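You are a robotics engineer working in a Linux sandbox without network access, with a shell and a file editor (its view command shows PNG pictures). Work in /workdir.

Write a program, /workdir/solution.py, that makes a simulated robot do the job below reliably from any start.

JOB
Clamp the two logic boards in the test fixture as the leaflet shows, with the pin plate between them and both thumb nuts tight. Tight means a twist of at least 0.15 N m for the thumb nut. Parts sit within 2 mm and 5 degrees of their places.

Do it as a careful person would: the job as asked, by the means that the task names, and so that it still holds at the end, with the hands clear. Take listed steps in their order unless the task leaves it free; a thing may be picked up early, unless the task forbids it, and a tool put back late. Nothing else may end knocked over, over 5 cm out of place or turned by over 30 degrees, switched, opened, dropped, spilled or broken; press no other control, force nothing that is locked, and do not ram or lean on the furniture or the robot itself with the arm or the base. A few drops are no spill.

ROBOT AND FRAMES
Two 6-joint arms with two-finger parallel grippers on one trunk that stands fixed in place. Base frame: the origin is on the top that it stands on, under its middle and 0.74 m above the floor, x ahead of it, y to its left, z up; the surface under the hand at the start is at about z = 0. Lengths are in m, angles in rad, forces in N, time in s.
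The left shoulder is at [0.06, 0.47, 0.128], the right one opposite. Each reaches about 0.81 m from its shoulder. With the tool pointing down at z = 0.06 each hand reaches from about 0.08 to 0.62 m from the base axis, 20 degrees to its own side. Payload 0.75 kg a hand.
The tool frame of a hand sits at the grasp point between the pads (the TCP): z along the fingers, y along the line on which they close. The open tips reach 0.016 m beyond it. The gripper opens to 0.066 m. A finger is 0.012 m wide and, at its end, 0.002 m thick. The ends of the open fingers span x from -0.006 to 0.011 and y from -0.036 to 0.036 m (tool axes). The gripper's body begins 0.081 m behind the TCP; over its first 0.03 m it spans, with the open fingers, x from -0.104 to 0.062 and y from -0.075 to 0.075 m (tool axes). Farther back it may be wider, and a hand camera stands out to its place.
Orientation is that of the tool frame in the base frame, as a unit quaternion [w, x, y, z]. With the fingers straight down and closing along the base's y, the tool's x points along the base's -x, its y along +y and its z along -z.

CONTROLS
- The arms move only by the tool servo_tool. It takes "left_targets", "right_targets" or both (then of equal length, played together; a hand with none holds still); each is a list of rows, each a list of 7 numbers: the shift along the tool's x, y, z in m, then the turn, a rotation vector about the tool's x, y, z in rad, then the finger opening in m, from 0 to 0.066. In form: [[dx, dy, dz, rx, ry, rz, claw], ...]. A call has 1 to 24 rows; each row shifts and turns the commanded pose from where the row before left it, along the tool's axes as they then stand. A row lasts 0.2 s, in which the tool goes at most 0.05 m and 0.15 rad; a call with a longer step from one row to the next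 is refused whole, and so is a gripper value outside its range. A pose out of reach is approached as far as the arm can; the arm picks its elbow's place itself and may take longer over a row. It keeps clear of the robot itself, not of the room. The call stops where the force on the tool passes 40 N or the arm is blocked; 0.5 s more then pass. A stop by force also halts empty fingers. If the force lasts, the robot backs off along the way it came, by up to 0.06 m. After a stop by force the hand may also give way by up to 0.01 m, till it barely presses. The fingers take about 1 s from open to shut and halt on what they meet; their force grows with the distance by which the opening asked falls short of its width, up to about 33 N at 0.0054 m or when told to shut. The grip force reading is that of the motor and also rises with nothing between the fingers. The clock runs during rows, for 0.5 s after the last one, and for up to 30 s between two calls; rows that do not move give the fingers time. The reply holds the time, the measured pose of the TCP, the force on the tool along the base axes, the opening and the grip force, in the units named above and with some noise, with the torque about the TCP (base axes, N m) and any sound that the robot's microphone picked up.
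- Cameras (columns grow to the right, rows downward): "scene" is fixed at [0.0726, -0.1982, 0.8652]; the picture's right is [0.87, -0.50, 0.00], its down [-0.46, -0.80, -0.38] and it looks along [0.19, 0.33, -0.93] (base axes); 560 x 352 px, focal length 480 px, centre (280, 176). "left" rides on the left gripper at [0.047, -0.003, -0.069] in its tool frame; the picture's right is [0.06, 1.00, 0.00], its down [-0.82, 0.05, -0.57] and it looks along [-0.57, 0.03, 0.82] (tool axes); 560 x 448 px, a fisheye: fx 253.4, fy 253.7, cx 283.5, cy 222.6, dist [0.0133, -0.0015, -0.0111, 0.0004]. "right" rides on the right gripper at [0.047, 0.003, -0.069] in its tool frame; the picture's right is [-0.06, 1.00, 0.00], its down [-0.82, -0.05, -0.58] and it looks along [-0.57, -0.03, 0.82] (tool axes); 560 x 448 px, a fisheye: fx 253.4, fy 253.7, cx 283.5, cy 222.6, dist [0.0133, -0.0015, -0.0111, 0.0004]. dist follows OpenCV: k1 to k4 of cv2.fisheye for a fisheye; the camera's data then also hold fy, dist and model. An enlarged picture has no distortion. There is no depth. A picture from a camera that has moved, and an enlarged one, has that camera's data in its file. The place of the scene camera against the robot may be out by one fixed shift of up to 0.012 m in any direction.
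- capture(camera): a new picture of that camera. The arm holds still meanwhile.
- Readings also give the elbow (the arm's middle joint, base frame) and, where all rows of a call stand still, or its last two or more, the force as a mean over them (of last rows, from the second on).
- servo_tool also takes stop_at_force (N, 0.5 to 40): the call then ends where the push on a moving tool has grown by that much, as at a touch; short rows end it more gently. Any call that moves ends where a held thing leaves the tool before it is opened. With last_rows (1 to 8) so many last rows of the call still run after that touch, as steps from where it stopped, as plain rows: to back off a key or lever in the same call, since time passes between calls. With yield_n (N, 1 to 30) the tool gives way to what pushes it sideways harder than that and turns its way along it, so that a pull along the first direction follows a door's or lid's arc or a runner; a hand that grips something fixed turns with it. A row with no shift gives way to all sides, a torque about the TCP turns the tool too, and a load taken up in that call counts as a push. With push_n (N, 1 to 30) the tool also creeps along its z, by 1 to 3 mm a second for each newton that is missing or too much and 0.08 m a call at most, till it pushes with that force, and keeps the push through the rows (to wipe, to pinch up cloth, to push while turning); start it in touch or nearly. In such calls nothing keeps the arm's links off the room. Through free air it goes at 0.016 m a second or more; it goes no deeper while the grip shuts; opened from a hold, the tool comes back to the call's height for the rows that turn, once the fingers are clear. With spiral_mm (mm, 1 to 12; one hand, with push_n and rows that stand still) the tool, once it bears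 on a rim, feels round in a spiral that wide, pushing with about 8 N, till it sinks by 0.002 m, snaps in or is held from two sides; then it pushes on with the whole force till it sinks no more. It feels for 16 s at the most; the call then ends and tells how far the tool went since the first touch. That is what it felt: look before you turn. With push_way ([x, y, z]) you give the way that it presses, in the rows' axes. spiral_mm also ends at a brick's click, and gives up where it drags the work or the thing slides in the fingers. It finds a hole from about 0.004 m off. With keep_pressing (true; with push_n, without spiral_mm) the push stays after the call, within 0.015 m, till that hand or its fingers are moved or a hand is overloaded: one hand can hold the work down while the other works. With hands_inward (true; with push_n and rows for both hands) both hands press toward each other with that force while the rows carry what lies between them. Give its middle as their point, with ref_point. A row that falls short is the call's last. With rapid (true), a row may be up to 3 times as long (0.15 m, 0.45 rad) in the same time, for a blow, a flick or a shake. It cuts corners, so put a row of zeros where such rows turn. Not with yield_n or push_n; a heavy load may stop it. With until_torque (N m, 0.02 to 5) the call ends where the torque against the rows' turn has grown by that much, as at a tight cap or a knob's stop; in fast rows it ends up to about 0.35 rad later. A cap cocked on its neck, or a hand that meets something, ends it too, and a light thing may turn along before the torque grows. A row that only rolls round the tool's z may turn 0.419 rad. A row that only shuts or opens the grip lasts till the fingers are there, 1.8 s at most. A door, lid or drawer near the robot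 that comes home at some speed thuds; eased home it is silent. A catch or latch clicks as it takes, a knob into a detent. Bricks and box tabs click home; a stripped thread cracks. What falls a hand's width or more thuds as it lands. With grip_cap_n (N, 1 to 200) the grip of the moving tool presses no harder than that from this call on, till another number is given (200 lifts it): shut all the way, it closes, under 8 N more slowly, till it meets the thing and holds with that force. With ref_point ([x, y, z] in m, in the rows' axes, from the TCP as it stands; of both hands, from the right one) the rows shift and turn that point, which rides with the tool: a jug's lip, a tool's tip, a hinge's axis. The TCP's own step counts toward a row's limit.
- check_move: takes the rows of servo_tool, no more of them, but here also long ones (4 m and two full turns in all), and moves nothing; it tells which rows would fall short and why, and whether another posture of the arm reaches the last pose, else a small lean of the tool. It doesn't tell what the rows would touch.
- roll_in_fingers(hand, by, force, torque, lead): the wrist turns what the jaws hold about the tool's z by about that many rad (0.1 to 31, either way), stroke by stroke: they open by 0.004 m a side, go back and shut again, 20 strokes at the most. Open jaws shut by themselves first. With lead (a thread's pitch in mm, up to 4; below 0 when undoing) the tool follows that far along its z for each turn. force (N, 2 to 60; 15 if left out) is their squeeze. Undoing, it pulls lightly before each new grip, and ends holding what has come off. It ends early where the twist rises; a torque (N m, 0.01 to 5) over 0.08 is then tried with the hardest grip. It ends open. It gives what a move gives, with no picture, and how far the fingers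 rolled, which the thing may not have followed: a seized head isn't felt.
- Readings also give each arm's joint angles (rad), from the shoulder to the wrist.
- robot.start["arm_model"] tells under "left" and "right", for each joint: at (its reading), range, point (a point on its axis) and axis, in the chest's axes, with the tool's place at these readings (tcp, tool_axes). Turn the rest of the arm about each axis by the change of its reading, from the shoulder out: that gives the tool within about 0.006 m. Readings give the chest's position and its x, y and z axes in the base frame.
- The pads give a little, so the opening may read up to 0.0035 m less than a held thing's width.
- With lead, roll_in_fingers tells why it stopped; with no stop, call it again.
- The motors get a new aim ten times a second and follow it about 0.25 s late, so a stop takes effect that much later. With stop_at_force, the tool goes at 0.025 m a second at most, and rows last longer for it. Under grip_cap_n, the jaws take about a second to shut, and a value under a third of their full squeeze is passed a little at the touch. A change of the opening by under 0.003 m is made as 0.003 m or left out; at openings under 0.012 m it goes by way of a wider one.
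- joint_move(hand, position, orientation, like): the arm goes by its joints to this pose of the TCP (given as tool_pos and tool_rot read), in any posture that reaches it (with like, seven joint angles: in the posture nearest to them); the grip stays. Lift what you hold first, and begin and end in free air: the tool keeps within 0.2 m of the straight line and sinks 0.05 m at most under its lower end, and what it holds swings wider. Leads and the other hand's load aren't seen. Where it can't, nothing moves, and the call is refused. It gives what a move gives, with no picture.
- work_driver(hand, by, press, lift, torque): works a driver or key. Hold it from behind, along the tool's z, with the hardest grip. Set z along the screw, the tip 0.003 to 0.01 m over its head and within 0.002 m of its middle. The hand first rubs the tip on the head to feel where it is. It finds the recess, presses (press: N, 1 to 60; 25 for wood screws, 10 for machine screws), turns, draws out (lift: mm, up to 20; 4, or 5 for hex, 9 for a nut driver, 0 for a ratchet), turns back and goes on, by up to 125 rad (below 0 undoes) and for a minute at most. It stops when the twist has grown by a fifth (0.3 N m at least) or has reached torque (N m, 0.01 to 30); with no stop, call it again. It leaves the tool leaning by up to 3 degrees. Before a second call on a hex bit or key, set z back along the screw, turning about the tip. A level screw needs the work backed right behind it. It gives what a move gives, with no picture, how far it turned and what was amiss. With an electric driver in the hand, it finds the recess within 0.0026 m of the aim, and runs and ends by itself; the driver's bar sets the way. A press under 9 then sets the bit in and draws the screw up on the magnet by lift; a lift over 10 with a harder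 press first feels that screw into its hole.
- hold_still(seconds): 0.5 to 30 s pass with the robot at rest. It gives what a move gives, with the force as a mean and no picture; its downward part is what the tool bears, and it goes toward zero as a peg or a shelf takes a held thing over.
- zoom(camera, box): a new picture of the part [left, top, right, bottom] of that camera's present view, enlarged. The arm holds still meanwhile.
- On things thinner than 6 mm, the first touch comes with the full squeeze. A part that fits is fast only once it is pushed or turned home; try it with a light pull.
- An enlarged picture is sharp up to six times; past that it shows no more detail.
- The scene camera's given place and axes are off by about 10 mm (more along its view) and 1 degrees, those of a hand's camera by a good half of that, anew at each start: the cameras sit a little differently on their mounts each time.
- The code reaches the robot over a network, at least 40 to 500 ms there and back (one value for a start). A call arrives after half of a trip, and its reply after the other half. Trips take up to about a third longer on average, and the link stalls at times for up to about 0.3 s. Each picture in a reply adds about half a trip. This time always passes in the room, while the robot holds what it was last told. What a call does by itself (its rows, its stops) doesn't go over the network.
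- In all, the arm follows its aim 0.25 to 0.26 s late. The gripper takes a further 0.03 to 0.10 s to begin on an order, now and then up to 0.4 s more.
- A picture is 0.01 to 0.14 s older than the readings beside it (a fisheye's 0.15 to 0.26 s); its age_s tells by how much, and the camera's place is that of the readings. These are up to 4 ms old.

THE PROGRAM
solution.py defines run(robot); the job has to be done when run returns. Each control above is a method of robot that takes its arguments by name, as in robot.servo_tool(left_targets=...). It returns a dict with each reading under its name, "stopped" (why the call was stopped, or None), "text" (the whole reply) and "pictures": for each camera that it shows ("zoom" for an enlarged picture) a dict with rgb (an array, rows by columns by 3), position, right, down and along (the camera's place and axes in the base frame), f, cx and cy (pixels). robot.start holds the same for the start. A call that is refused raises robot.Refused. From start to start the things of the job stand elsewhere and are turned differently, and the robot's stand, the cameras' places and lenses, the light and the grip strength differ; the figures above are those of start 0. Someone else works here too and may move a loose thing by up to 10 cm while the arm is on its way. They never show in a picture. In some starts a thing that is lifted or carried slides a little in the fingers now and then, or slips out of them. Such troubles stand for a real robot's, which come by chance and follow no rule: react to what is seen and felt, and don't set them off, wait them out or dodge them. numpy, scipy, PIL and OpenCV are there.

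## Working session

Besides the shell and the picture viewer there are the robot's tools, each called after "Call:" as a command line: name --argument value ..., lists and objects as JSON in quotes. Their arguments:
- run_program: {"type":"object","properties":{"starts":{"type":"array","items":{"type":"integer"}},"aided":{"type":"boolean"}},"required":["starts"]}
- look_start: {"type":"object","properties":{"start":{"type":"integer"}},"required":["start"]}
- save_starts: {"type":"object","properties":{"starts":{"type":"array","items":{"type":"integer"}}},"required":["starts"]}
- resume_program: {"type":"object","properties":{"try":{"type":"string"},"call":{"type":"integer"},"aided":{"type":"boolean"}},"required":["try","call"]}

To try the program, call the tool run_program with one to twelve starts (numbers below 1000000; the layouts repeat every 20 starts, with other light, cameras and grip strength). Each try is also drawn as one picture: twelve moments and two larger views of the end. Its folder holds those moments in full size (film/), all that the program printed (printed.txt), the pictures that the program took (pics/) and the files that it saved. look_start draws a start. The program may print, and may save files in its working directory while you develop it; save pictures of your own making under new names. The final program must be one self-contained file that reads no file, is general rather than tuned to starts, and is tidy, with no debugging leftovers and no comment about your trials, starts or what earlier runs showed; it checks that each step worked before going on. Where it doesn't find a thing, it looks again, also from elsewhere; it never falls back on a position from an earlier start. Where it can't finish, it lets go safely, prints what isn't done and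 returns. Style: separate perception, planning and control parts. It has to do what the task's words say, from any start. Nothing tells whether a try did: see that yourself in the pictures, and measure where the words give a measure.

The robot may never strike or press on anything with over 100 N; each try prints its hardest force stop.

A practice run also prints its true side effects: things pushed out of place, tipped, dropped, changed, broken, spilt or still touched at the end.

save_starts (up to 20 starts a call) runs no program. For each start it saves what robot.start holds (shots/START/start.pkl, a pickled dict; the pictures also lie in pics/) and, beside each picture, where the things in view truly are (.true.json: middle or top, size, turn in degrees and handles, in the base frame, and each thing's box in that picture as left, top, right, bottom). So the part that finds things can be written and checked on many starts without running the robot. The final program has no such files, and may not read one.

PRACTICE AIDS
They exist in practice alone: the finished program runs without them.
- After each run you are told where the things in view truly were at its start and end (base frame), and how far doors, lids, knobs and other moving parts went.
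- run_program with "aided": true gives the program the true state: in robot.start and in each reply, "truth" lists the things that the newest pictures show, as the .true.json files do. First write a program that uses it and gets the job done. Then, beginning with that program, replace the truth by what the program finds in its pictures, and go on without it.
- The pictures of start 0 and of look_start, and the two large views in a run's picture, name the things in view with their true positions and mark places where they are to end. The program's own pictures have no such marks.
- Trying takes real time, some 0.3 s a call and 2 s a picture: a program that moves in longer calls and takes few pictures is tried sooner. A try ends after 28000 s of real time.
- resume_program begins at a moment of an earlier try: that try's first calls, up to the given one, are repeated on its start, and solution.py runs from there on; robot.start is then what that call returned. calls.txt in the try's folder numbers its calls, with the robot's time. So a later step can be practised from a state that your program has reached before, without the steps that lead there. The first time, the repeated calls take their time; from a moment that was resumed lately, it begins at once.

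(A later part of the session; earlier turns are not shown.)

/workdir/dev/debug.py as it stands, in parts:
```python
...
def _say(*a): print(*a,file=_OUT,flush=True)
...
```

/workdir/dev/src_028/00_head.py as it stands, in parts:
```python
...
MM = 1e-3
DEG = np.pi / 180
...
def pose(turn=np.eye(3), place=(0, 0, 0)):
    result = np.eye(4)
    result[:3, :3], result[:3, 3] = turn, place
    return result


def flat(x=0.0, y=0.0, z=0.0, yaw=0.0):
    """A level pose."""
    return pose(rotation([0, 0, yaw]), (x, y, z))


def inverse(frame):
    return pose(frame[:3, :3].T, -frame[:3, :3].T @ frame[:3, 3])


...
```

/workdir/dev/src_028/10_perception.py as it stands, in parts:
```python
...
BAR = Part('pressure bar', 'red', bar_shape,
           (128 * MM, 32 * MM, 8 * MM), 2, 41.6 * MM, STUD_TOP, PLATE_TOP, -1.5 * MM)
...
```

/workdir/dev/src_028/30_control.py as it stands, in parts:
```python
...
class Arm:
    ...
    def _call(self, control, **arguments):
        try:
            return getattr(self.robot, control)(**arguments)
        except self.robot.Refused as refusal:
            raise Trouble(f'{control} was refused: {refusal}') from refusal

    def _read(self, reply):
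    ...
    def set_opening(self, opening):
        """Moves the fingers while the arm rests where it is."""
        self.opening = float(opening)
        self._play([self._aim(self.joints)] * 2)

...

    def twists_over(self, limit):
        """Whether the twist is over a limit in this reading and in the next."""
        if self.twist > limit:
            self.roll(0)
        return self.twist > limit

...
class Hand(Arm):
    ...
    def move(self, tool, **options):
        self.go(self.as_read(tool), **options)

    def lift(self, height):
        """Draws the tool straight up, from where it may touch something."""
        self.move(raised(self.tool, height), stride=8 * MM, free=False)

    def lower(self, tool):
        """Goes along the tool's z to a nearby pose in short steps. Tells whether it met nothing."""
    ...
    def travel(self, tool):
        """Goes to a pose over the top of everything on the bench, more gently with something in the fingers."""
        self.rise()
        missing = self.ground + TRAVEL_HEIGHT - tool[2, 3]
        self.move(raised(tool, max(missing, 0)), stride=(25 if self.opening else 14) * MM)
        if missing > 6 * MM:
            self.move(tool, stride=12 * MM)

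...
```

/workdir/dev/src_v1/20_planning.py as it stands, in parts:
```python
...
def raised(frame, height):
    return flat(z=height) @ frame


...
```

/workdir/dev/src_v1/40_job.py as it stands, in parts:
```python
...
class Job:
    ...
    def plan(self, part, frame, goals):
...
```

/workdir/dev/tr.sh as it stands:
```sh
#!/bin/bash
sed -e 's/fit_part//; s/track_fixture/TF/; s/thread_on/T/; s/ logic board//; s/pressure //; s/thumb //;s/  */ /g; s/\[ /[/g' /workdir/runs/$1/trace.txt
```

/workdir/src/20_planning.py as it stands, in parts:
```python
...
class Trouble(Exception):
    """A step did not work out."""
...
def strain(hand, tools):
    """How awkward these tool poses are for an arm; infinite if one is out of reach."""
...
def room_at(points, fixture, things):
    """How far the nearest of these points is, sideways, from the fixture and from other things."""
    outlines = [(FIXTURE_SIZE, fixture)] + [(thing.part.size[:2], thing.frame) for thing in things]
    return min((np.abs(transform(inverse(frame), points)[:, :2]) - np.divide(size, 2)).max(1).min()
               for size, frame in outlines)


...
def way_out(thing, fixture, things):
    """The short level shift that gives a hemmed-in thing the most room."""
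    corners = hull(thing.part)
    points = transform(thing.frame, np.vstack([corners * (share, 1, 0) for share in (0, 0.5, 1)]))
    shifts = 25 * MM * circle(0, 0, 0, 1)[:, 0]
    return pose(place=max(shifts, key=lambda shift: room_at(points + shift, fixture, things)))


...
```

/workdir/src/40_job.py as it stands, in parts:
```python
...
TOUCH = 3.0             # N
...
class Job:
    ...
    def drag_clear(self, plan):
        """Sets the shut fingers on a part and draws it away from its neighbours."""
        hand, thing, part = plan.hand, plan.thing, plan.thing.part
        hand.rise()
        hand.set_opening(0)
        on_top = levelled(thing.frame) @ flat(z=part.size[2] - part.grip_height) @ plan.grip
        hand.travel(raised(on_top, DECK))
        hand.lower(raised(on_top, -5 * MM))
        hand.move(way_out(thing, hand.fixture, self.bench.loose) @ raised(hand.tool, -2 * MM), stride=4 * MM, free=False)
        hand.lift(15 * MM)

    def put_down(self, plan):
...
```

Call:
run_program --starts '[13,1]'

```text
start 13: the program ran to its end; ended at 959 s after 715 calls; force stops 0; side effects: none; picture: runs/030_start13/film.png
truly, at the start (base frame, m): green logic board middle [0.185, 0.175, 0.016], turned -104.0 degrees; pin plate middle [0.172, -0.12, 0.017], turned -69.0 degrees; blue logic board middle [0.272, -0.125, 0.016], turned -12.0 degrees; pressure bar middle [0.27, 0.195, 0.018], turned -81.0 degrees; thumb nut middle [0.3, 0.06, 0.014], turned 90.0 degrees; thumb nut middle [0.316, 0.001, 0.014], turned -115.0 degrees; test fixture leaflet middle [0.486, 0.057, 0.133], turned -94.0 degrees; test fixture middle [0.205, 0.025, 0.035], turned -90.0 degrees; grey job board middle [0.23, 0.025, 0.007], turned -90.0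 degrees
truly, at the end (base frame, m): green logic board middle [0.205, 0.025, 0.036], turned -90.0 degrees; pin plate middle [0.213, -0.083, 0.009], turned -82.0 degrees; blue logic board middle [0.272, -0.125, 0.016], turned -12.0 degrees; pressure bar middle [0.27, 0.195, 0.018], turned -81.0 degrees; thumb nut middle [0.3, 0.06, 0.014], turned 90.0 degrees; thumb nut middle [0.316, 0.001, 0.014], turned -115.0 degrees; pencil middle [0.553, -0.369, 0.089], turned -29.0 degrees; pen middle [0.556, -0.4, 0.075], turned 29.0 degrees; marker pen middle [0.583, -0.368, 0.072], turned 17.0 degrees; pen middle [0.579, -0.413, 0.075], turned 91.0 degrees; pen middle [0.605, -0.371, 0.075], turned -152.0 degrees; pencil middle [0.608, -0.4, 0.089], turned 150.0 degrees; pen pot middle [0.581, -0.385, 0.049], turned -90.0 degrees; test fixture leaflet middle [0.486, 0.057, 0.133], turned -94.0 degrees; duct tape middle [0.55, -0.51, 0.024], turned -90.0 degrees; tissue box middle [0.55, 0.555, 0.085], turned -82.0 degrees
green logic board: INJECTED drop mid
green logic board: there was no room for the fingers
green logic board: there was no room for the fingers
green logic board: there was no room for the fingers
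green logic board: there was no room for the fingers
green logic board: there was no room for the fingers
pin plate: INJECTED drop mid
pin plate: the pin plate is nowhere to be seen
pin plate: the pin plate is nowhere to be seen
pin plate: the pin plate is nowhere to be seen
pin plate: the pin plate is nowhere to be seen
pin plate: the pin plate is nowhere to be seen
pin plate: the pin plate is nowhere to be seen
pin plate: the pin plate is nowhere to be seen
pin plate: the pin plate is nowhere to be seen
pin plate: the pin plate is nowhere to be seen
pin plate: the pin plate is nowhere to be seen
pin plate: the pin plate is nowhere to be seen
Gave up: the pin plate would not go on. Not done: pin plate, blue logic board, pressure bar, thumb nut, thumb nut

start 1: the program ran to its end; ended at 532 s after 387 calls; force stops 0; side effects: none; picture: runs/030_start1/film.png
truly, at the start (base frame, m): green logic board middle [0.185, 0.125, 0.016], turned -104.0 degrees; pin plate middle [0.172, -0.17, 0.017], turned -69.0 degrees; blue logic board middle [0.272, -0.175, 0.016], turned -12.0 degrees; pressure bar middle [0.27, 0.145, 0.018], turned -81.0 degrees; thumb nut middle [0.287, 0.01, 0.014], turned 124.0 degrees; thumb nut middle [0.3, -0.06, 0.014], turned 90.0 degrees; test fixture leaflet middle [0.477, -0.108, 0.133], turned -92.0 degrees; test fixture middle [0.205, -0.025, 0.035], turned -90.0 degrees; grey job board middle [0.23, -0.025, 0.007], turned -90.0 degrees; pencil middle [0.553, -0.419, 0.089], turned -29.0 degrees; pen middle [0.556, -0.45, 0.075], turned 29.0 degrees; marker pen middle [0.583, -0.418, 0.072], turned 17.0 degrees; pen middle [0.605, -0.421, 0.075], turned -152.0 degrees
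truly, at the end (base frame, m): green logic board middle [0.211, 0.07, 0.018], turned -112.0 degrees; pin plate middle [0.172, -0.17, 0.017], turned -69.0 degrees; blue logic board middle [0.272, -0.175, 0.016], turned -12.0 degrees; pressure bar middle [0.27, 0.145, 0.018], turned -81.0 degrees; thumb nut middle [0.287, 0.01, 0.014], turned 124.0 degrees; thumb nut middle [0.3, -0.06, 0.014], turned 90.0 degrees; pencil middle [0.553, -0.419, 0.089], turned -29.0 degrees; pen middle [0.556, -0.45, 0.075], turned 29.0 degrees; test fixture leaflet middle [0.477, -0.108, 0.133], turned -92.0 degrees; marker pen middle [0.583, -0.418, 0.072], turned 17.0 degrees; tissue box middle [0.55, 0.505, 0.085], turned -82.0 degrees; pen middle [0.58, -0.462, 0.075], turned 91.0 degrees; pen middle [0.605, -0.421, 0.075], turned -152.0 degrees; pencil middle [0.608, -0.45, 0.089], turned 150.0 degrees; pen pot middle [0.581, -0.434, 0.049], turned -90.0 degrees; duct tape middle [0.55, -0.56, 0.024], turned -90.0 degrees
green logic board: INJECTED drop mid
green logic board: the green logic board is nowhere to be seen
green logic board: the green logic board is nowhere to be seen
green logic board: the green logic board is nowhere to be seen
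green logic board: the green logic board is nowhere to be seen
green logic board: the green logic board is nowhere to be seen
green logic board: the green logic board is nowhere to be seen
green logic board: the green logic board is nowhere to be seen
green logic board: the green logic board is nowhere to be seen
green logic board: the green logic board is nowhere to be seen
green logic board: the green logic board is nowhere to be seen
green logic board: the green logic board is nowhere to be seen
Gave up: the green logic board would not go on. Not done: green logic board, pin plate, blue logic board, pressure bar, thumb nut, thumb nut
```

```bash
cd /workdir && for f in runs/*/trace.txt; do grep -q INJECT $f && continue; grep -n -E "PRINT.*(left the tool|slipped)" $f | while IFS=: read n rest; do echo "== $f: ${rest:6:70}"; sed -n "$((n-3)),$((n-1))p" $f | grep -E "step" | tail -1 | sed 's/  */ /g' | cut -c1-130; sed -n "$n,\$p" $f | grep -m1 -E "^  (--|==)" | sed 's/  */ /g' | cut -c1-90; done; done; ls runs | wc -l
```

```text
== runs/023_start11/trace.txt: pressure bar: the left arm stopped in row 1 (left hand): the held thin
[231] l thread_on/travel/rise step [ 0. 0. 58.5] miss [ 0.2 -0.2 -58.1] F [ 0.6 -0.5 -1.8] p -2.6 w 0.0
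 -- pressure bar in fixture [-173.1 62.9 8.3] tilt [0.5 0.1] | in hand [ 4.1 -0.6 32.1]
== runs/023_start11/trace.txt: pressure bar: the left arm stopped in row 6 (left hand): the held thin
[247] l thread_on/travel/rise step [ 0. 0. 59.9] miss [-0.7 0.9 0. ] F [ 0.1 -0.8 -2. ] p -2.7 w 0.0
== runs/023_start7/trace.txt: thumb nut: the right arm stopped in row 1 (right hand): the held thing
[346] r thread_on/travel/rise step [ 0. 0. 65.3] miss [ 0.9 0.4 -58.7] F [-1.1 -1. -0.9] p -1.8 w 0.0
 -- thumb nut in fixture [ 44.1 110.6 -1.7] tilt [-0.8 -0.2] | in hand [ 0.6 -0.6 36. ]
== runs/027_start2/trace.txt: pressure bar: the left arm stopped in row 5 (left hand): the held thin
[161] l thread_on/travel step [ -43.8 -169.4 2.4] miss [ 29.1 114.7 -1.4] F [-0.9 2.5 -0.9] p -2.8 w 0.0
 -- pressure bar in fixture [-155.5 72.4 6.9] tilt [-0.8 -0.6] | in hand [ 5.1 0.4 34.2]
== runs/027_start2/trace.txt: pressure bar: the left arm stopped in row 1 (left hand): the held thin
[179] l let_go/put_down/travel/rise step [ 0. 0. 61.6] miss [ 0.2 -0.2 -60.6] F [-0.5 -1. -1.9] p -2.7 w 0.0
 -- pressure bar in fixture [-155.5 71.5 6.9] tilt [-0.8 -0.6] | in hand [ 2.2 1.2 32.3]
== runs/027_start80/trace.txt: green logic board: the left arm stopped in row 6 (left hand): the held
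[35] l thread_on/travel step [ 23.4 -153.4 0.2] miss [-13.5 78.4 -1.9] F [ 0.5 2.6 -0.3] p -1.8 w 0.0
 -- green logic board in fixture [-127.5 -23.8 8.6] tilt [-0.2 0.9] | in hand [ 4.6 -0.2 3
== runs/028_start105/trace.txt: thumb nut: the right arm stopped in row 1 (right hand): the held thing
[409] r let_go/put_down/travel/rise step [ 0. 0. 62.8] miss [ 0.2 0. -61.8] F [ 1.1 1. -2.1] p -3.4 w 0.0
 -- thumb nut in fixture [ 55.6 110.9 -1.5] tilt [-0.6 1.4] | in hand [ 0.7 -0.4 41.3]
== runs/028_start114/trace.txt: pressure bar: the left arm stopped in row 7 (left hand): the held thin
[148] l thread_on/travel/rise step [ 0. 0. 61.2] miss [ 0.1 0. -5.2] F [ 0.6 0.2 -2. ] p -3.9 w 0.0
 -- pressure bar in fixture [-171.6 56.4 7.6] tilt [-0.4 0.3] | in hand [ 5.6 0.5 32.2]
== runs/028_start114/trace.txt: pressure bar: the left arm stopped in row 7 (left hand): the held thin
[167] l thread_on/travel/rise step [ 0. 0. 60.8] miss [-0.4 0. -1.7] F [-0.2 -0.2 -2.2] p -3.5 w 0.0
 -- pressure bar in fixture [-172.7 59.3 7.4] tilt [-0.4 0.2] | in hand [ 4.5 0.1 32.4]
== runs/028_start115/trace.txt: thumb nut: the right arm stopped in row 7 (right hand): the held thing
[367] r thread_on/travel/rise step [ 0. 0. 64.7] miss [ 0.4 0.7 -0.4] F [-0.2 0.5 -2. ] p -2.9 w 0.0
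 -- thumb nut in fixture [58.2 75.9 -1.6] tilt [ 1. -2.1] | in hand [-0.9 -1. 39.5]
69
```

```bash
cd /workdir && python3 -c "
from PIL import Image
a=Image.open('runs/030_start13/film.png').crop((100,720,560,1000)).resize((736,448));b=Image.open('runs/030_start1/film.png').crop((100,690,560,970)).resize((736,448))
im=Image.new('RGB',(1472,448));im.paste(a,(0,0));im.paste(b,(736,0));im.save('pics/a.png')"; dev/tr.sh 030_start13 | sed -n '/INJECT green/,/INJECT pin/p' | grep -E "PRINT|--|drag_clear step|opening \(0,|==" | cut -c1-130 | head -40
```

```text
[41] l opening (0,) -> 0.0 g 26.0 F [0.1 0.7 -1.6]
PRINT green: INJECTED drop mid
 -- green in fixture [-80.5 -24.9 -0.8] tilt [-1. -0.5] | in hand [3.8 -0.8 77.8]
[65] l opening (0,) -> 0.0 g 24.6 F [-0.9 0.2 -0.9]
[74] l take/drag_clear step [-9.6 23.1 -2. ] miss [-0.1 -0.9 -0.2] F [0.5 -3.5 -0.5] p -2.2 w 0.0
PRINT green: there was no room for the fingers
 -- green in fixture [-82.5 -26. -0.5] tilt [-0.9 -0.5] | in hand [3.6 -0.1 77.2]
[100] l opening (0,) -> 0.0 g 24.5 F [-0.2 1. -0.6]
[110] l take/drag_clear step [-9.6 23.1 -2. ] miss [-0.6 -0.4 -0.2] F [1.4 -2.3 -0.9] p -2.0 w 0.0
PRINT green: there was no room for the fingers
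 -- green in fixture [-85.1 -27.6 0. ] tilt [-0.3 -0.4] | in hand [6.2 -1.2 38.1]
[125] l opening (0,) -> 0.0 g 24.6 F [0.7 -1.3 -0.5]
[134] l take/drag_clear step [-9.6 23.1 -2. ] miss [1.5 -1.6 1.3] F [0.4 -2.6 2.1] p 0.8 w 0.0
PRINT green: there was no room for the fingers
 -- green in fixture [-90.2 -28.9 -0.6] tilt [0.6 0.7] | in hand [3.7 0.4 38.4]
[153] l opening (0,) -> 0.0 g 25.9 F [0.9 0.5 -0.9]
[162] l take/drag_clear step [-9.6 23.1 -2. ] miss [0.4 -0.5 -0.8] F [1.4 -2.5 -1.2] p -2.7 w 0.0
PRINT green: there was no room for the fingers
 -- green in fixture [-94.3 -31. -1.8] tilt [0.8 0.9] | in hand [7. -0.3 41.5]
[181] l opening (0,) -> 0.0 g 26.1 F [-0.5 0. -0.6]
[190] l take/drag_clear step [-17.7 17.7 -2. ] miss [1.2 -1.4 1. ] F [1.8 -3.9 2.1] p 1.2 w 0.0
PRINT green: there was no room for the fingers
 -- green in fixture [-94.8 -33.6 0.6] tilt [0.9 0.4] | in hand [0.2 1. 38.3]
[211] l opening (0,) -> 28.8 g 32.9 F [0.1 0.5 1. ]
 -- green in fixture [-91. -34.2 15.8] tilt [0.5 0.6] | in hand [4.1 0.1 16.2]
 == green in fixture [-1.4 -0.1 61.1] tilt [0.5 -0.2] yaw 0.0 | fixture [209. 25.3 7.2] -91.5 lean [-1.2 1.8 0. ] | in hand [4.1 0
 == green in fixture [0.1 0. 49.9] tilt [0.2 -0.1] yaw -0.1 | fixture [209.1 25.4 7.3] -91.5 lean [-1.2 1.8 0. ] | in hand [4.1 0.
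 == green in fixture [-0.3 -0.1 43.1] tilt [0. 0.] yaw 0.1 | fixture [209. 25.3 7. ] -91.5 lean [-1.2 1.7 0. ] | in hand [4.1 0.1 
 == green in fixture [0.1 -0.4 37.7] tilt [-0.2 0.1] yaw 0.1 | fixture [208.9 25.3 7.2] -91.6 lean [-1.2 1.7 0. ] | in hand [4.1 0
 == green in fixture [-0.2 -0.1 32.5] tilt [-0.1 0. ] yaw 0.0 | fixture [208.9 25.4 7.2] -91.7 lean [-1.2 1.7 0. ] | in hand [4.1 
 == green in fixture [0.1 -0.1 28. ] tilt [-0.2 0. ] yaw 0.1 | fixture [208.8 25.2 7. ] -91.7 lean [-1.2 1.7 0. ] | in hand [4.1 0
 == green in fixture [0.1 -0. 27.8] tilt [0.2 0.2] yaw 0.2 | fixture [208.8 25.5 7.3] -91.5 lean [-1.2 1.7 0. ] | in hand [2. -0.6
 -- pin plate in fixture [142.6 -40.3 7.2] tilt [-0.6 -0.7] | in hand [4. 0. 32.7]
[254] r opening (0,) -> 36.9 g 32.4 F [0.2 0. -0.9]
 -- pin plate in fixture [143.5 -39. 22.1] tilt [0.1 -1.1] | in hand [4.9 -0.2 11.1]
```

View /workdir/pics/a.png

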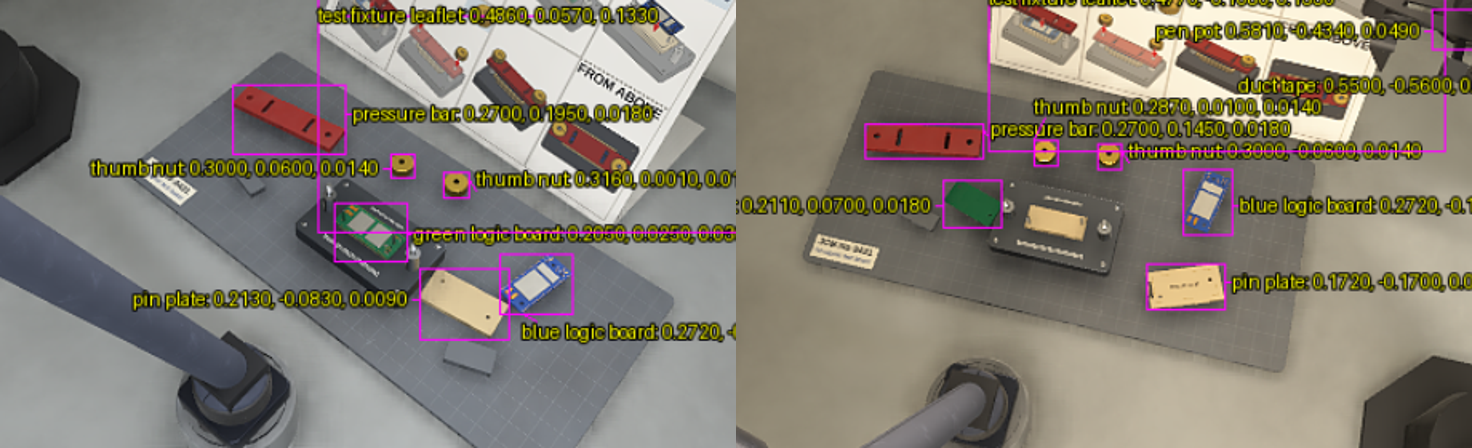

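```bash
cd /workdir && python3 - <<'EOF'
def sub(path, old, new):
    s=open(path).read(); assert s.count(old)==1,(path,old,s.count(old)); open(path,'w').write(s.replace(old,new))
sub('src/30_control.py','''    def twists_over(self, limit):''','''    def wipe(self, shift, force):
        """Draws the tool along by a shift (base axes) while it presses with this force."""
        rows = [[*(self.reading[:3, :3].T @ shift / 10).tolist(), 0, 0, 0, self.opening]] * 10
        self._read(self._call('servo_tool', push_n=force, **{self.side + '_targets': rows}))
        self.command, self.command_known = self.reading, False

    def twists_over(self, limit):''')
sub('src/40_job.py','''        hand.move(way_out(thing, hand.fixture, self.bench.loose) @ raised(hand.tool, -2 * MM), stride=4 * MM, free=False)
        hand.lift(15 * MM)
''','''        hand.wipe(way_out(thing, hand.fixture, self.bench.loose), TOUCH)
        hand.lift(25 * MM)
''')
sub('src/20_planning.py','''    return pose(place=max(shifts, key=lambda shift: room_at(points + shift, fixture, things)))''','''    return max(shifts, key=lambda shift: room_at(points + shift, fixture, things))''')
EOF
cat > dev/place.py <<'EOF'
# ---- development: sets each part down once in an awkward place, from a small height ----
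_DROPPED=set()
_thread_on=Job.thread_on
def _thread_on2(s,plan,lowest):
    hand,part=plan.hand,plan.thing.part
    key=len(s.to_do)
    if key in _DROPPED: return _thread_on(s,plan,lowest)
    _DROPPED.add(key)
    rng=np.random.default_rng(int(abs(s.hands[0].robot.start['left_tool_pos'][0])*1e4)+key)
    side=-1 if hand.side=='left' else 1
    if part.turns:
        spots=[(side*62,-22,20,44),(side*80,-25,70,34),(side*20,-42,5,34),(side*83,0,90,34),(side*45,24,0,44),(side*45,-50,0,34)]
    else: spots=[(side*52,-26,0,54),(side*20,0,0,54),(side*40,55,0,30),(side*80,0,0,30)]
    x,y,yaw,z=spots[rng.integers(len(spots))];_say('INJECT',part.name,x,y,yaw,z)
    if part is BAR: z=62
    t=hand.fixture@flat(x*MM,y*MM,z*MM,side*yaw*DEG)@plan.goal@inverse(s.held)
    if np.isinf(strain(hand,[t,raised(t,.05)])): t=hand.fixture@flat(x*MM,y*MM,z*MM,-side*yaw*DEG)@plan.goal@inverse(s.held)
    hand.travel(raised(t,max(0,62-z)*MM));hand.lower(t)
    hand.set_opening(part.size[1]+8*MM);hand.robot.hold_still(seconds=1);hand.lift(40*MM);hand.set_opening(0)
    raise Trouble(f'INJECTED at {x} {y} {yaw}')
Job.thread_on=_thread_on2
EOF
dev/build.sh dev/debug.py dev/place.py
```

```text
(no output)
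```

Call:
run_program --starts '[13,1,4,6]'

```text
start 13: the program ran to its end; ended at 518 s after 347 calls; force stops 0; side effects: none; picture: runs/031_start13/film.png
truly, at the start (base frame, m): green logic board middle [0.185, 0.175, 0.016], turned -104.0 degrees; pin plate middle [0.172, -0.12, 0.017], turned -69.0 degrees; blue logic board middle [0.272, -0.125, 0.016], turned -12.0 degrees; pressure bar middle [0.27, 0.195, 0.018], turned -81.0 degrees; thumb nut middle [0.3, 0.06, 0.014], turned 90.0 degrees; thumb nut middle [0.316, 0.001, 0.014], turned -115.0 degrees; test fixture leaflet middle [0.486, 0.057, 0.133], turned -94.0 degrees; test fixture middle [0.205, 0.025, 0.035], turned -90.0 degrees; grey job board middle [0.23, 0.025, 0.007], turned -90.0 degrees
truly, at the end (base frame, m): green logic board middle [0.159, 0.071, 0.02], turned -91.0 degrees; pin plate middle [0.172, -0.12, 0.017], turned -69.0 degrees; blue logic board middle [0.272, -0.125, 0.016], turned -12.0 degrees; pressure bar middle [0.27, 0.195, 0.018], turned -81.0 degrees; thumb nut middle [0.3, 0.06, 0.014], turned 90.0 degrees; thumb nut middle [0.316, 0.001, 0.014], turned -115.0 degrees; pencil middle [0.553, -0.369, 0.089], turned -29.0 degrees; pen middle [0.556, -0.4, 0.075], turned 29.0 degrees; marker pen middle [0.583, -0.368, 0.072], turned 17.0 degrees; pen middle [0.579, -0.413, 0.075], turned 91.0 degrees; pen middle [0.605, -0.371, 0.075], turned -152.0 degrees; pencil middle [0.608, -0.4, 0.089], turned 150.0 degrees; pen pot middle [0.581, -0.385, 0.049], turned -90.0 degrees; test fixture leaflet middle [0.486, 0.057, 0.133], turned -94.0 degrees; duct tape middle [0.55, -0.51, 0.024], turned -90.0 degrees; tissue box middle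 [0.55, 0.555, 0.085], turned -82.0 degrees
green logic board: INJECTED at -45 -50 0
green logic board: there was no room for the fingers
green logic board: there was no room for the fingers
green logic board: the green logic board is nowhere to be seen
green logic board: the green logic board is nowhere to be seen
green logic board: the green logic board is nowhere to be seen
green logic board: the green logic board is nowhere to be seen
green logic board: the green logic board is nowhere to be seen
green logic board: the green logic board is nowhere to be seen
green logic board: the green logic board is nowhere to be seen
green logic board: the green logic board is nowhere to be seen
green logic board: the green logic board is nowhere to be seen
Gave up: the green logic board would not go on. Not done: green logic board, pin plate, blue logic board, pressure bar, thumb nut, thumb nut

start 1: the program ran to its end; ended at 807 s after 618 calls; force stops 0; side effects: none; picture: runs/031_start1/film.png
truly, at the start (base frame, m): green logic board middle [0.185, 0.125, 0.016], turned -104.0 degrees; pin plate middle [0.172, -0.17, 0.017], turned -69.0 degrees; blue logic board middle [0.272, -0.175, 0.016], turned -12.0 degrees; pressure bar middle [0.27, 0.145, 0.018], turned -81.0 degrees; thumb nut middle [0.287, 0.01, 0.014], turned 124.0 degrees; thumb nut middle [0.3, -0.06, 0.014], turned 90.0 degrees; test fixture leaflet middle [0.477, -0.108, 0.133], turned -92.0 degrees; test fixture middle [0.205, -0.025, 0.035], turned -90.0 degrees; grey job board middle [0.23, -0.025, 0.007], turned -90.0 degrees; pencil middle [0.553, -0.419, 0.089], turned -29.0 degrees; pen middle [0.556, -0.45, 0.075], turned 29.0 degrees; marker pen middle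 [0.583, -0.418, 0.072], turned 17.0 degrees; pen middle [0.605, -0.421, 0.075], turned -152.0 degrees
truly, at the end (base frame, m): green logic board middle [0.205, -0.025, 0.036], turned -90.0 degrees; pin plate middle [0.154, -0.046, 0.021], turned -90.0 degrees; blue logic board middle [0.272, -0.175, 0.016], turned -12.0 degrees; pressure bar middle [0.27, 0.145, 0.018], turned -81.0 degrees; thumb nut middle [0.287, 0.01, 0.014], turned 124.0 degrees; thumb nut middle [0.3, -0.06, 0.014], turned 90.0 degrees; test fixture leaflet middle [0.477, -0.108, 0.133], turned -92.0 degrees; tissue box middle [0.55, 0.505, 0.085], turned -82.0 degrees; duct tape middle [0.55, -0.56, 0.024], turned -90.0 degrees; test fixture middle [0.205, -0.025, 0.035], turned -90.0 degrees; grey job board middle [0.23, -0.025, 0.007], turned -90.0 degrees
green logic board: INJECTED at -45 24 0
pin plate: INJECTED at 20 -42 5
pin plate: there was no room for the fingers
pin plate: there was no room for the fingers
pin plate: there was no room for the fingers
pin plate: the pin plate is nowhere to be seen
pin plate: the pin plate is nowhere to be seen
pin plate: the pin plate is nowhere to be seen
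pin plate: the pin plate is nowhere to be seen
pin plate: the pin plate is nowhere to be seen
pin plate: the pin plate is nowhere to be seen
pin plate: there was no room for the fingers
pin plate: there was no room for the fingers
Gave up: the pin plate would not go on. Not done: pin plate, blue logic board, pressure bar, thumb nut, thumb nut

start 4: the program ran to its end; ended at 912 s after 599 calls; force stops 0; side effects: none; picture: runs/031_start4/film.png
truly, at the start (base frame, m): green logic board middle [0.235, 0.175, 0.016], turned -104.0 degrees; pin plate middle [0.222, -0.12, 0.017], turned -69.0 degrees; blue logic board middle [0.322, -0.125, 0.016], turned -12.0 degrees; pressure bar middle [0.32, 0.195, 0.018], turned -81.0 degrees; thumb nut middle [0.35, 0.06, 0.014], turned 90.0 degrees; thumb nut middle [0.331, -0.037, 0.014], turned -103.0 degrees; test fixture middle [0.255, 0.025, 0.035], turned -90.0 degrees; grey job board middle [0.28, 0.025, 0.007], turned -90.0 degrees; test fixture leaflet middle [0.541, 0.081, 0.133], turned -83.0 degrees; pen middle [0.606, -0.4, 0.075], turned 29.0 degrees; marker pen middle [0.633, -0.368, 0.072], turned 17.0 degrees; tissue box middle [0.6, 0.555, 0.085], turned -82.0 degrees; pen pot middle [0.631, -0.384, 0.049], turned -90.0 degrees
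truly, at the end (base frame, m): green logic board middle [0.256, 0.025, 0.036], turned -90.0 degrees; pin plate middle [0.209, -0.017, 0.022], turned -90.0 degrees; blue logic board middle [0.323, -0.125, 0.016], turned -12.0 degrees; pressure bar middle [0.32, 0.195, 0.018], turned -81.0 degrees; thumb nut middle [0.35, 0.06, 0.014], turned 90.0 degrees; thumb nut middle [0.332, -0.037, 0.014], turned -103.0 degrees; pencil middle [0.603, -0.369, 0.089], turned -29.0 degrees; pen middle [0.606, -0.4, 0.075], turned 29.0 degrees; marker pen middle [0.633, -0.368, 0.072], turned 17.0 degrees; pen middle [0.63, -0.412, 0.075], turned 91.0 degrees; test fixture leaflet middle [0.541, 0.081, 0.133], turned -83.0 degrees; pen middle [0.655, -0.371, 0.075], turned -152.0 degrees; pencil middle [0.658, -0.4, 0.089], turned 150.0 degrees; pen pot middle [0.631, -0.384, 0.049], turned -90.0 degrees; duct tape middle [0.6, -0.51, 0.024], turned -90.0 degrees; test fixture middle [0.256, 0.025, 0.035], turned -90.0 degrees
green logic board: INJECTED at -45 24 0
pin plate: INJECTED at 45 -50 0
pin plate: there was no room for the fingers
pin plate: there was no room for the fingers
pin plate: there was no room for the fingers
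pin plate: there was no room for the fingers
pin plate: there was no room for the fingers
pin plate: there was no room for the fingers
pin plate: there was no room for the fingers
pin plate: there was no room for the fingers
pin plate: there was no room for the fingers
pin plate: there was no room for the fingers
pin plate: there was no room for the fingers
Gave up: the pin plate would not go on. Not done: pin plate, blue logic board, pressure bar, thumb nut, thumb nut

start 6: the program ran to its end; ended at 897 s after 579 calls; force stops 0; side effects: none; picture: runs/031_start6/film.png
truly, at the start (base frame, m): green logic board middle [0.185, 0.125, 0.016], turned -104.0 degrees; pin plate middle [0.172, -0.17, 0.017], turned -69.0 degrees; blue logic board middle [0.272, -0.175, 0.016], turned -12.0 degrees; pressure bar middle [0.27, 0.145, 0.018], turned -81.0 degrees; thumb nut middle [0.313, 0.024, 0.014], turned -45.0 degrees; thumb nut middle [0.3, -0.06, 0.014], turned 90.0 degrees; test fixture leaflet middle [0.495, 0.056, 0.133], turned -85.0 degrees; test fixture middle [0.205, -0.025, 0.035], turned -90.0 degrees; grey job board middle [0.23, -0.025, 0.007], turned -90.0 degrees; pencil middle [0.553, -0.419, 0.089], turned -29.0 degrees; marker pen middle [0.583, -0.418, 0.072], turned 17.0 degrees; pen middle [0.556, -0.45, 0.075], turned 29.0 degrees; pen middle [0.605, -0.421, 0.075], turned -152.0 degrees; pen pot middle [0.581, -0.435, 0.049], turned -90.0 degrees; pen middle [0.579, -0.463, 0.075], turned 91.0 degrees; pencil middle [0.608, -0.45, 0.089], turned 150.0 degrees
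truly, at the end (base frame, m): pin plate middle [0.206, -0.025, 0.041], turned -90.0 degrees; blue logic board middle [0.206, -0.025, 0.045], turned -90.0 degrees; pressure bar middle [0.205, 0.071, 0.01], turned -172.0 degrees; thumb nut middle [0.313, 0.024, 0.014], turned -45.0 degrees; thumb nut middle [0.3, -0.06, 0.014], turned 90.0 degrees; test fixture middle [0.205, -0.025, 0.035], turned -90.0 degrees; grey job board middle [0.23, -0.025, 0.007], turned -90.0 degrees; test fixture leaflet middle [0.495, 0.056, 0.133], turned -85.0 degrees; tissue box middle [0.55, 0.505, 0.085], turned -82.0 degrees
green logic board: INJECTED at -45 24 0
pin plate: INJECTED at 45 -50 0
pin plate: there was no room for the fingers
pin plate: lost sight of the pin plate
blue logic board: INJECTED at 45 -50 0
blue logic board: there was no room for the fingers
blue logic board: there was no room for the fingers
blue logic board: there was no room for the fingers
blue logic board: there was no room for the fingers
blue logic board: there was no room for the fingers
blue logic board: there was no room for the fingers
blue logic board: there was no room for the fingers
pressure bar: INJECTED at -83 0 90
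pressure bar: there was no room for the fingers
pressure bar: a pose is out of reach
pressure bar: a pose is out of reach
pressure bar: a pose is out of reach
pressure bar: a pose is out of reach
pressure bar: a pose is out of reach
pressure bar: a pose is out of reach
pressure bar: a pose is out of reach
pressure bar: a pose is out of reach
pressure bar: a pose is out of reach
pressure bar: a pose is out of reach
Gave up: the pressure bar would not go on. Not done: pressure bar, thumb nut, thumb nut
While clearing the hands: a pose is out of reach
While clearing the hands: a pose is out of reach
```

```bash
cd /workdir && dev/tr.sh 031_start4 | sed -n '/INJECT pin/,$p' | grep -E "PRINT|--|straddle|drag_clear|opening" | cut -c1-140 | head -44; echo; dev/tr.sh 031_start4 | sed -n '/INJECT pin/,$p' | grep -E "^ --" | cut -c1-100; echo; dev/tr.sh 031_start6 | sed -n '/INJECT bar/,$p' | grep -E "PRINT|--|straddle|drag_clear|opening|rise|TEXT" | cut -c1-170 | head -40 | tail -22
```

```text
[124] r opening (0.046,) -> 45.9 g 0.2 F [-0.2 0.4 -0.9]
[127] r opening (0,) -> 0.0 g 18.2 F [0.6 -0.2 -0.7]
PRINT pin plate: INJECTED at 45 -50 0
 -- pin plate in fixture [44.5 -48.1 12.6] tilt [0.5 -38.4] | in hand [4.7 -2.5 63.3]
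[136] r take/straddle/lower step [2.4 -1.1 -3. ] miss [0.2 0.2 -1.1] F [0.3 3.8 -0.2] p 0.4 w 49.9
[137] r take/straddle/lower step [1.1 -0.2 -2.2] miss [-0.8 -0.3 -1.1] F [-0.2 0. 1. ] p 1.6 w 49.9
[138] r take/straddle/lower step [2. 0.3 -2.3] miss [-0.4 0.4 -0.7] F [-0.8 0. 1. ] p 1.6 w 49.9
[139] r take/straddle/lower step [1.6 -0.4 -2.7] miss [-0.1 0.4 0. ] F [-0.1 1.8 1.3] p 1.9 w 49.9
[140] r take/straddle/lower step [1.4 -0.4 -3.4] miss [0.4 -0.3 -0.9] F [-1. -0.1 0. ] p 0.6 w 49.9
[141] r take/straddle/lower step [0.8 0.3 -2.5] miss [0.3 0.1 0.3] F [0.1 0.4 0.6] p 1.2 w 49.9
[142] r take/straddle/lower step [1. -0.1 -3.7] miss [-0.4 0.2 -0.4] F [1.1 -0.5 0.7] p 1.3 w 49.9
[143] r take/straddle/lower step [1.6 -0.2 -3. ] miss [-0.2 0.3 1.8] F [0.5 0.4 1.4] p 2.0 w 49.9
[144] r take/straddle/lower step [1.4 -0.3 -5.2] miss [-0.3 0.8 -0.5] F [0.7 0.7 1. ] p 1.6 w 49.9
[145] r take/straddle/lower step [1.6 -0.8 -2.9] miss [-0.4 0.9 0.3] F [0.9 0.3 1.1] p 1.7 w 49.9
[146] r take/straddle/lower step [1.6 -0.9 -3.7] miss [-1.5 0.8 0.1] F [0.2 0.7 1.3] p 1.9 w 49.9
[147] r take/straddle/lower step [2.7 -0.8 -3.5] miss [-0.6 0.6 -0.7] F [0.3 -0.6 0.3] p 0.9 w 49.9
[148] r take/straddle/lower step [1.9 -0.6 -2.7] miss [0.6 0.5 0.4] F [-0.5 0.8 1.4] p 2.0 w 49.9
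[149] r take/straddle/lower step [0.6 -0.5 -3.8] miss [-0.5 -0.2 1.3] F [-1.6 0.6 5.1] p 5.7 w 49.9
[150] r take/straddle/settle step [1.5 0.2 -4.1] miss [-1.3 -0. 4. ] F [-2.1 -3.6 8.3] p 8.9 w 50.2
[151] r take/straddle/lower step [1. 0. -3.1] miss [3. 0.1 4.4] F [-0.5 -2.8 10.7] p 11.3 w 41.5
[152] r take/drag_clear/rise step [0. 0. 68.3] miss [0.2 1.4 -0.7] F [0.1 0.7 -2.4] p -1.8 w 41.2
[153] r opening (0,) -> 0.0 g 15.2 F [0.4 -0.5 0.1]
[154] r take/drag_clear/travel step [1.6 -1.9 0.4] miss [0.6 -1.1 0.8] F [-0.6 -3.6 -0.7] p -0.1 w 0.0
[155] r take/drag_clear/travel step [-0.6 1.1 -41.7] miss [-0.4 -1.9 -0.3] F [-0.5 0.9 0.6] p 0.0 w 0.0
[156] r take/drag_clear/lower step [0.4 1.9 -3.6] miss [-0. -0.5 -2.3] F [-1.7 -4.3 0.2] p -0.4 w 0.0
[157] r take/drag_clear/lower step [0. 0.5 -1.3] miss [0.5 0.5 -0.2] F [0.1 -0.3 0.6] p 0.0 w 0.0
[158] r take/drag_clear/lower step [-0.5 -0.5 -3.3] miss [-0. -0.1 -3.2] F [0.2 0. 0.8] p 0.2 w 0.0
[159] r take/drag_clear/lower step [0. 0.1 -0.4] miss [0.4 0.8 0.2] F [1.1 4.5 0.7] p 0.1 w 0.0
[160] r take/drag_clear/lower step [-0.4 -0.8 -3.8] miss [-0.5 1.7 0.4] F [-1.1 0.4 2.1] p 1.5 w 0.0
[161] r take/drag_clear/lower step [0.5 -1.7 -4. ] miss [-0.8 2.4 3.2] F [-0.4 -0.1 6.2] p 5.6 w 0.0
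[162] r take/drag_clear/lower step [0.8 -2.4 -6.8] miss [-3.6 3.1 4.1] F [-1.4 1.8 8. ] p 7.4 w 0.0
[164] r take/drag_clear/lift step [0. 0. 25.] miss [0.2 2.3 9.3] F [0. 1. -1.8] p -2.4 w 0.0
PRINT pin plate: there was no room for the fingers
 -- pin plate in fixture [43.8 -47.2 13. ] tilt [0.4 -40. ] | in hand [11.6 0.4 63.9]
[177] r take/straddle/lower step [-0. -8.8 -5. ] miss [1.4 1.2 0.4] F [0.5 3.7 -0.4] p 0.1 w 49.6
[178] r take/straddle/lower step [-0.3 -0.7 -3.6] miss [0.5 0.3 1. ] F [0. 0.1 0.5] p 1.0 w 49.6
[179] r take/straddle/lower step [0.7 0.1 -4.2] miss [-0.4 0.7 0. ] F [-0.1 0.4 1.3] p 1.8 w 49.6
[180] r take/straddle/lower step [1.6 -0.2 -3.2] miss [0.1 0.1 -0.3] F [-0.2 -1.7 0.9] p 1.4 w 49.6
[181] r take/straddle/lower step [1.1 0.4 -3. ] miss [-0.5 -0.7 -0.7] F [1.2 -1.4 0.8] p 1.3 w 49.6
[182] r take/straddle/lower step [1.6 1.2 -2.5] miss [-0.6 0.6 0.9] F [-0.5 0.2 0.6] p 1.1 w 49.6
[183] r take/straddle/lower step [1.8 -0.1 -4.1] miss [-0.5 0.8 -0.2] F [-0.6 0.2 1.7] p 2.2 w 49.6
[184] r take/straddle/lower step [1.7 -0.4 -3. ] miss [0.3 0.9 0.9] F [0.6 0.3 1.2] p 1.7 w 49.6
[185] r take/straddle/lower step [0.8 -0.4 -4.1] miss [0.1 1.1 -0.4] F [-0.1 0.1 0.7] p 1.2 w 49.6
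[186] r take/straddle/lower step [1.1 -0.6 -2.8] miss [-0.2 0.5 0.7] F [0.5 0.2 0.7] p 1.2 w 49.6

 -- pin plate in fixture [44.5 -48.1 12.6] tilt [0.5 -38.4] | in hand [4.7 -2.5 63.3]
 -- pin plate in fixture [43.8 -47.2 13. ] tilt [0.4 -40. ] | in hand [11.6 0.4 63.9]
 -- pin plate in fixture [49.8 -36.1 18.7] tilt [0.9 -41.3] | in hand [0.5 3.1 56.8]
 -- pin plate in fixture [50.2 -35.9 18.7] tilt [0.9 -41.6] | in hand [0.7 4.2 58.3]
 -- pin plate in fixture [43.5 -45.7 13.7] tilt [0.5 -42.2] | in hand [-1.6 -0.8 60.9]
 -- pin plate in fixture [44. -45.6 13.6] tilt [0.6 -42. ] | in hand [12. 0.1 63.7]
 -- pin plate in fixture [43.2 -45.2 13.8] tilt [0.5 -42.8] | in hand [-1.9 -1.4 62.3]
 -- pin plate in fixture [43.4 -44.7 13.8] tilt [0.7 -42.8] | in hand [4.2 -0.8 62.9]
 -- pin plate in fixture [43.9 -45.4 13.7] tilt [0.5 -42.3] | in hand [19.4 1.3 60.8]
 -- pin plate in fixture [43.8 -44.4 14.4] tilt [0.5 -43.9] | in hand [18.1 0.9 61. ]
 -- pin plate in fixture [43. -43.9 14.6] tilt [0.5 -44.3] | in hand [10.6 -1. 62.9]

PRINT bar: there was no room for the fingers
[579] r run/let_go/rise step [0. 0. 40.8] miss [0. 0. -40.8] F [1.2 2.8 1. ] p -0.6 w 0.0
PRINT bar: a pose is out of reach
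[579] r run/let_go/rise step [0. 0. 40.8] miss [0. 0. -40.8] F [1.2 2.8 1. ] p -0.6 w 0.0
PRINT bar: a pose is out of reach
[579] r run/let_go/rise step [0. 0. 40.8] miss [0. 0. -40.8] F [1.2 2.8 1. ] p -0.6 w 0.0
PRINT bar: a pose is out of reach
[579] r run/let_go/rise step [0. 0. 40.8] miss [0. 0. -40.8] F [1.2 2.8 1. ] p -0.6 w 0.0
PRINT bar: a pose is out of reach
[579] r run/let_go/rise step [0. 0. 40.8] miss [0. 0. -40.8] F [1.2 2.8 1. ] p -0.6 w 0.0
PRINT bar: a pose is out of reach
[579] r run/let_go/rise step [0. 0. 40.8] miss [0. 0. -40.8] F [1.2 2.8 1. ] p -0.6 w 0.0
PRINT bar: a pose is out of reach
[579] r run/let_go/rise step [0. 0. 40.8] miss [0. 0. -40.8] F [1.2 2.8 1. ] p -0.6 w 0.0
PRINT bar: a pose is out of reach
[579] r run/let_go/rise step [0. 0. 40.8] miss [0. 0. -40.8] F [1.2 2.8 1. ] p -0.6 w 0.0
PRINT bar: a pose is out of reach
[579] r run/let_go/rise step [0. 0. 40.8] miss [0. 0. -40.8] F [1.2 2.8 1. ] p -0.6 w 0.0
PRINT bar: a pose is out of reach
[579] r run/let_go/rise step [0. 0. 40.8] miss [0. 0. -40.8] F [1.2 2.8 1. ] p -0.6 w 0.0
PRINT bar: a pose is out of reach
PRINT Gave up: the bar would not go on. Not done: pressure bar, nut, thumb nut
```

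```bash
cd /workdir && python3 -c "
from PIL import Image
im=Image.new('RGB',(1200,760))
for i,s in enumerate((13,1,4,6)):
    im.paste(Image.open(f'runs/031_start{s}/film.png').crop((130,710,530,963)).resize((600,380)),(i%2*600,i//2*380))
im.save('pics/a.png')"
```

```text
(no output)
```

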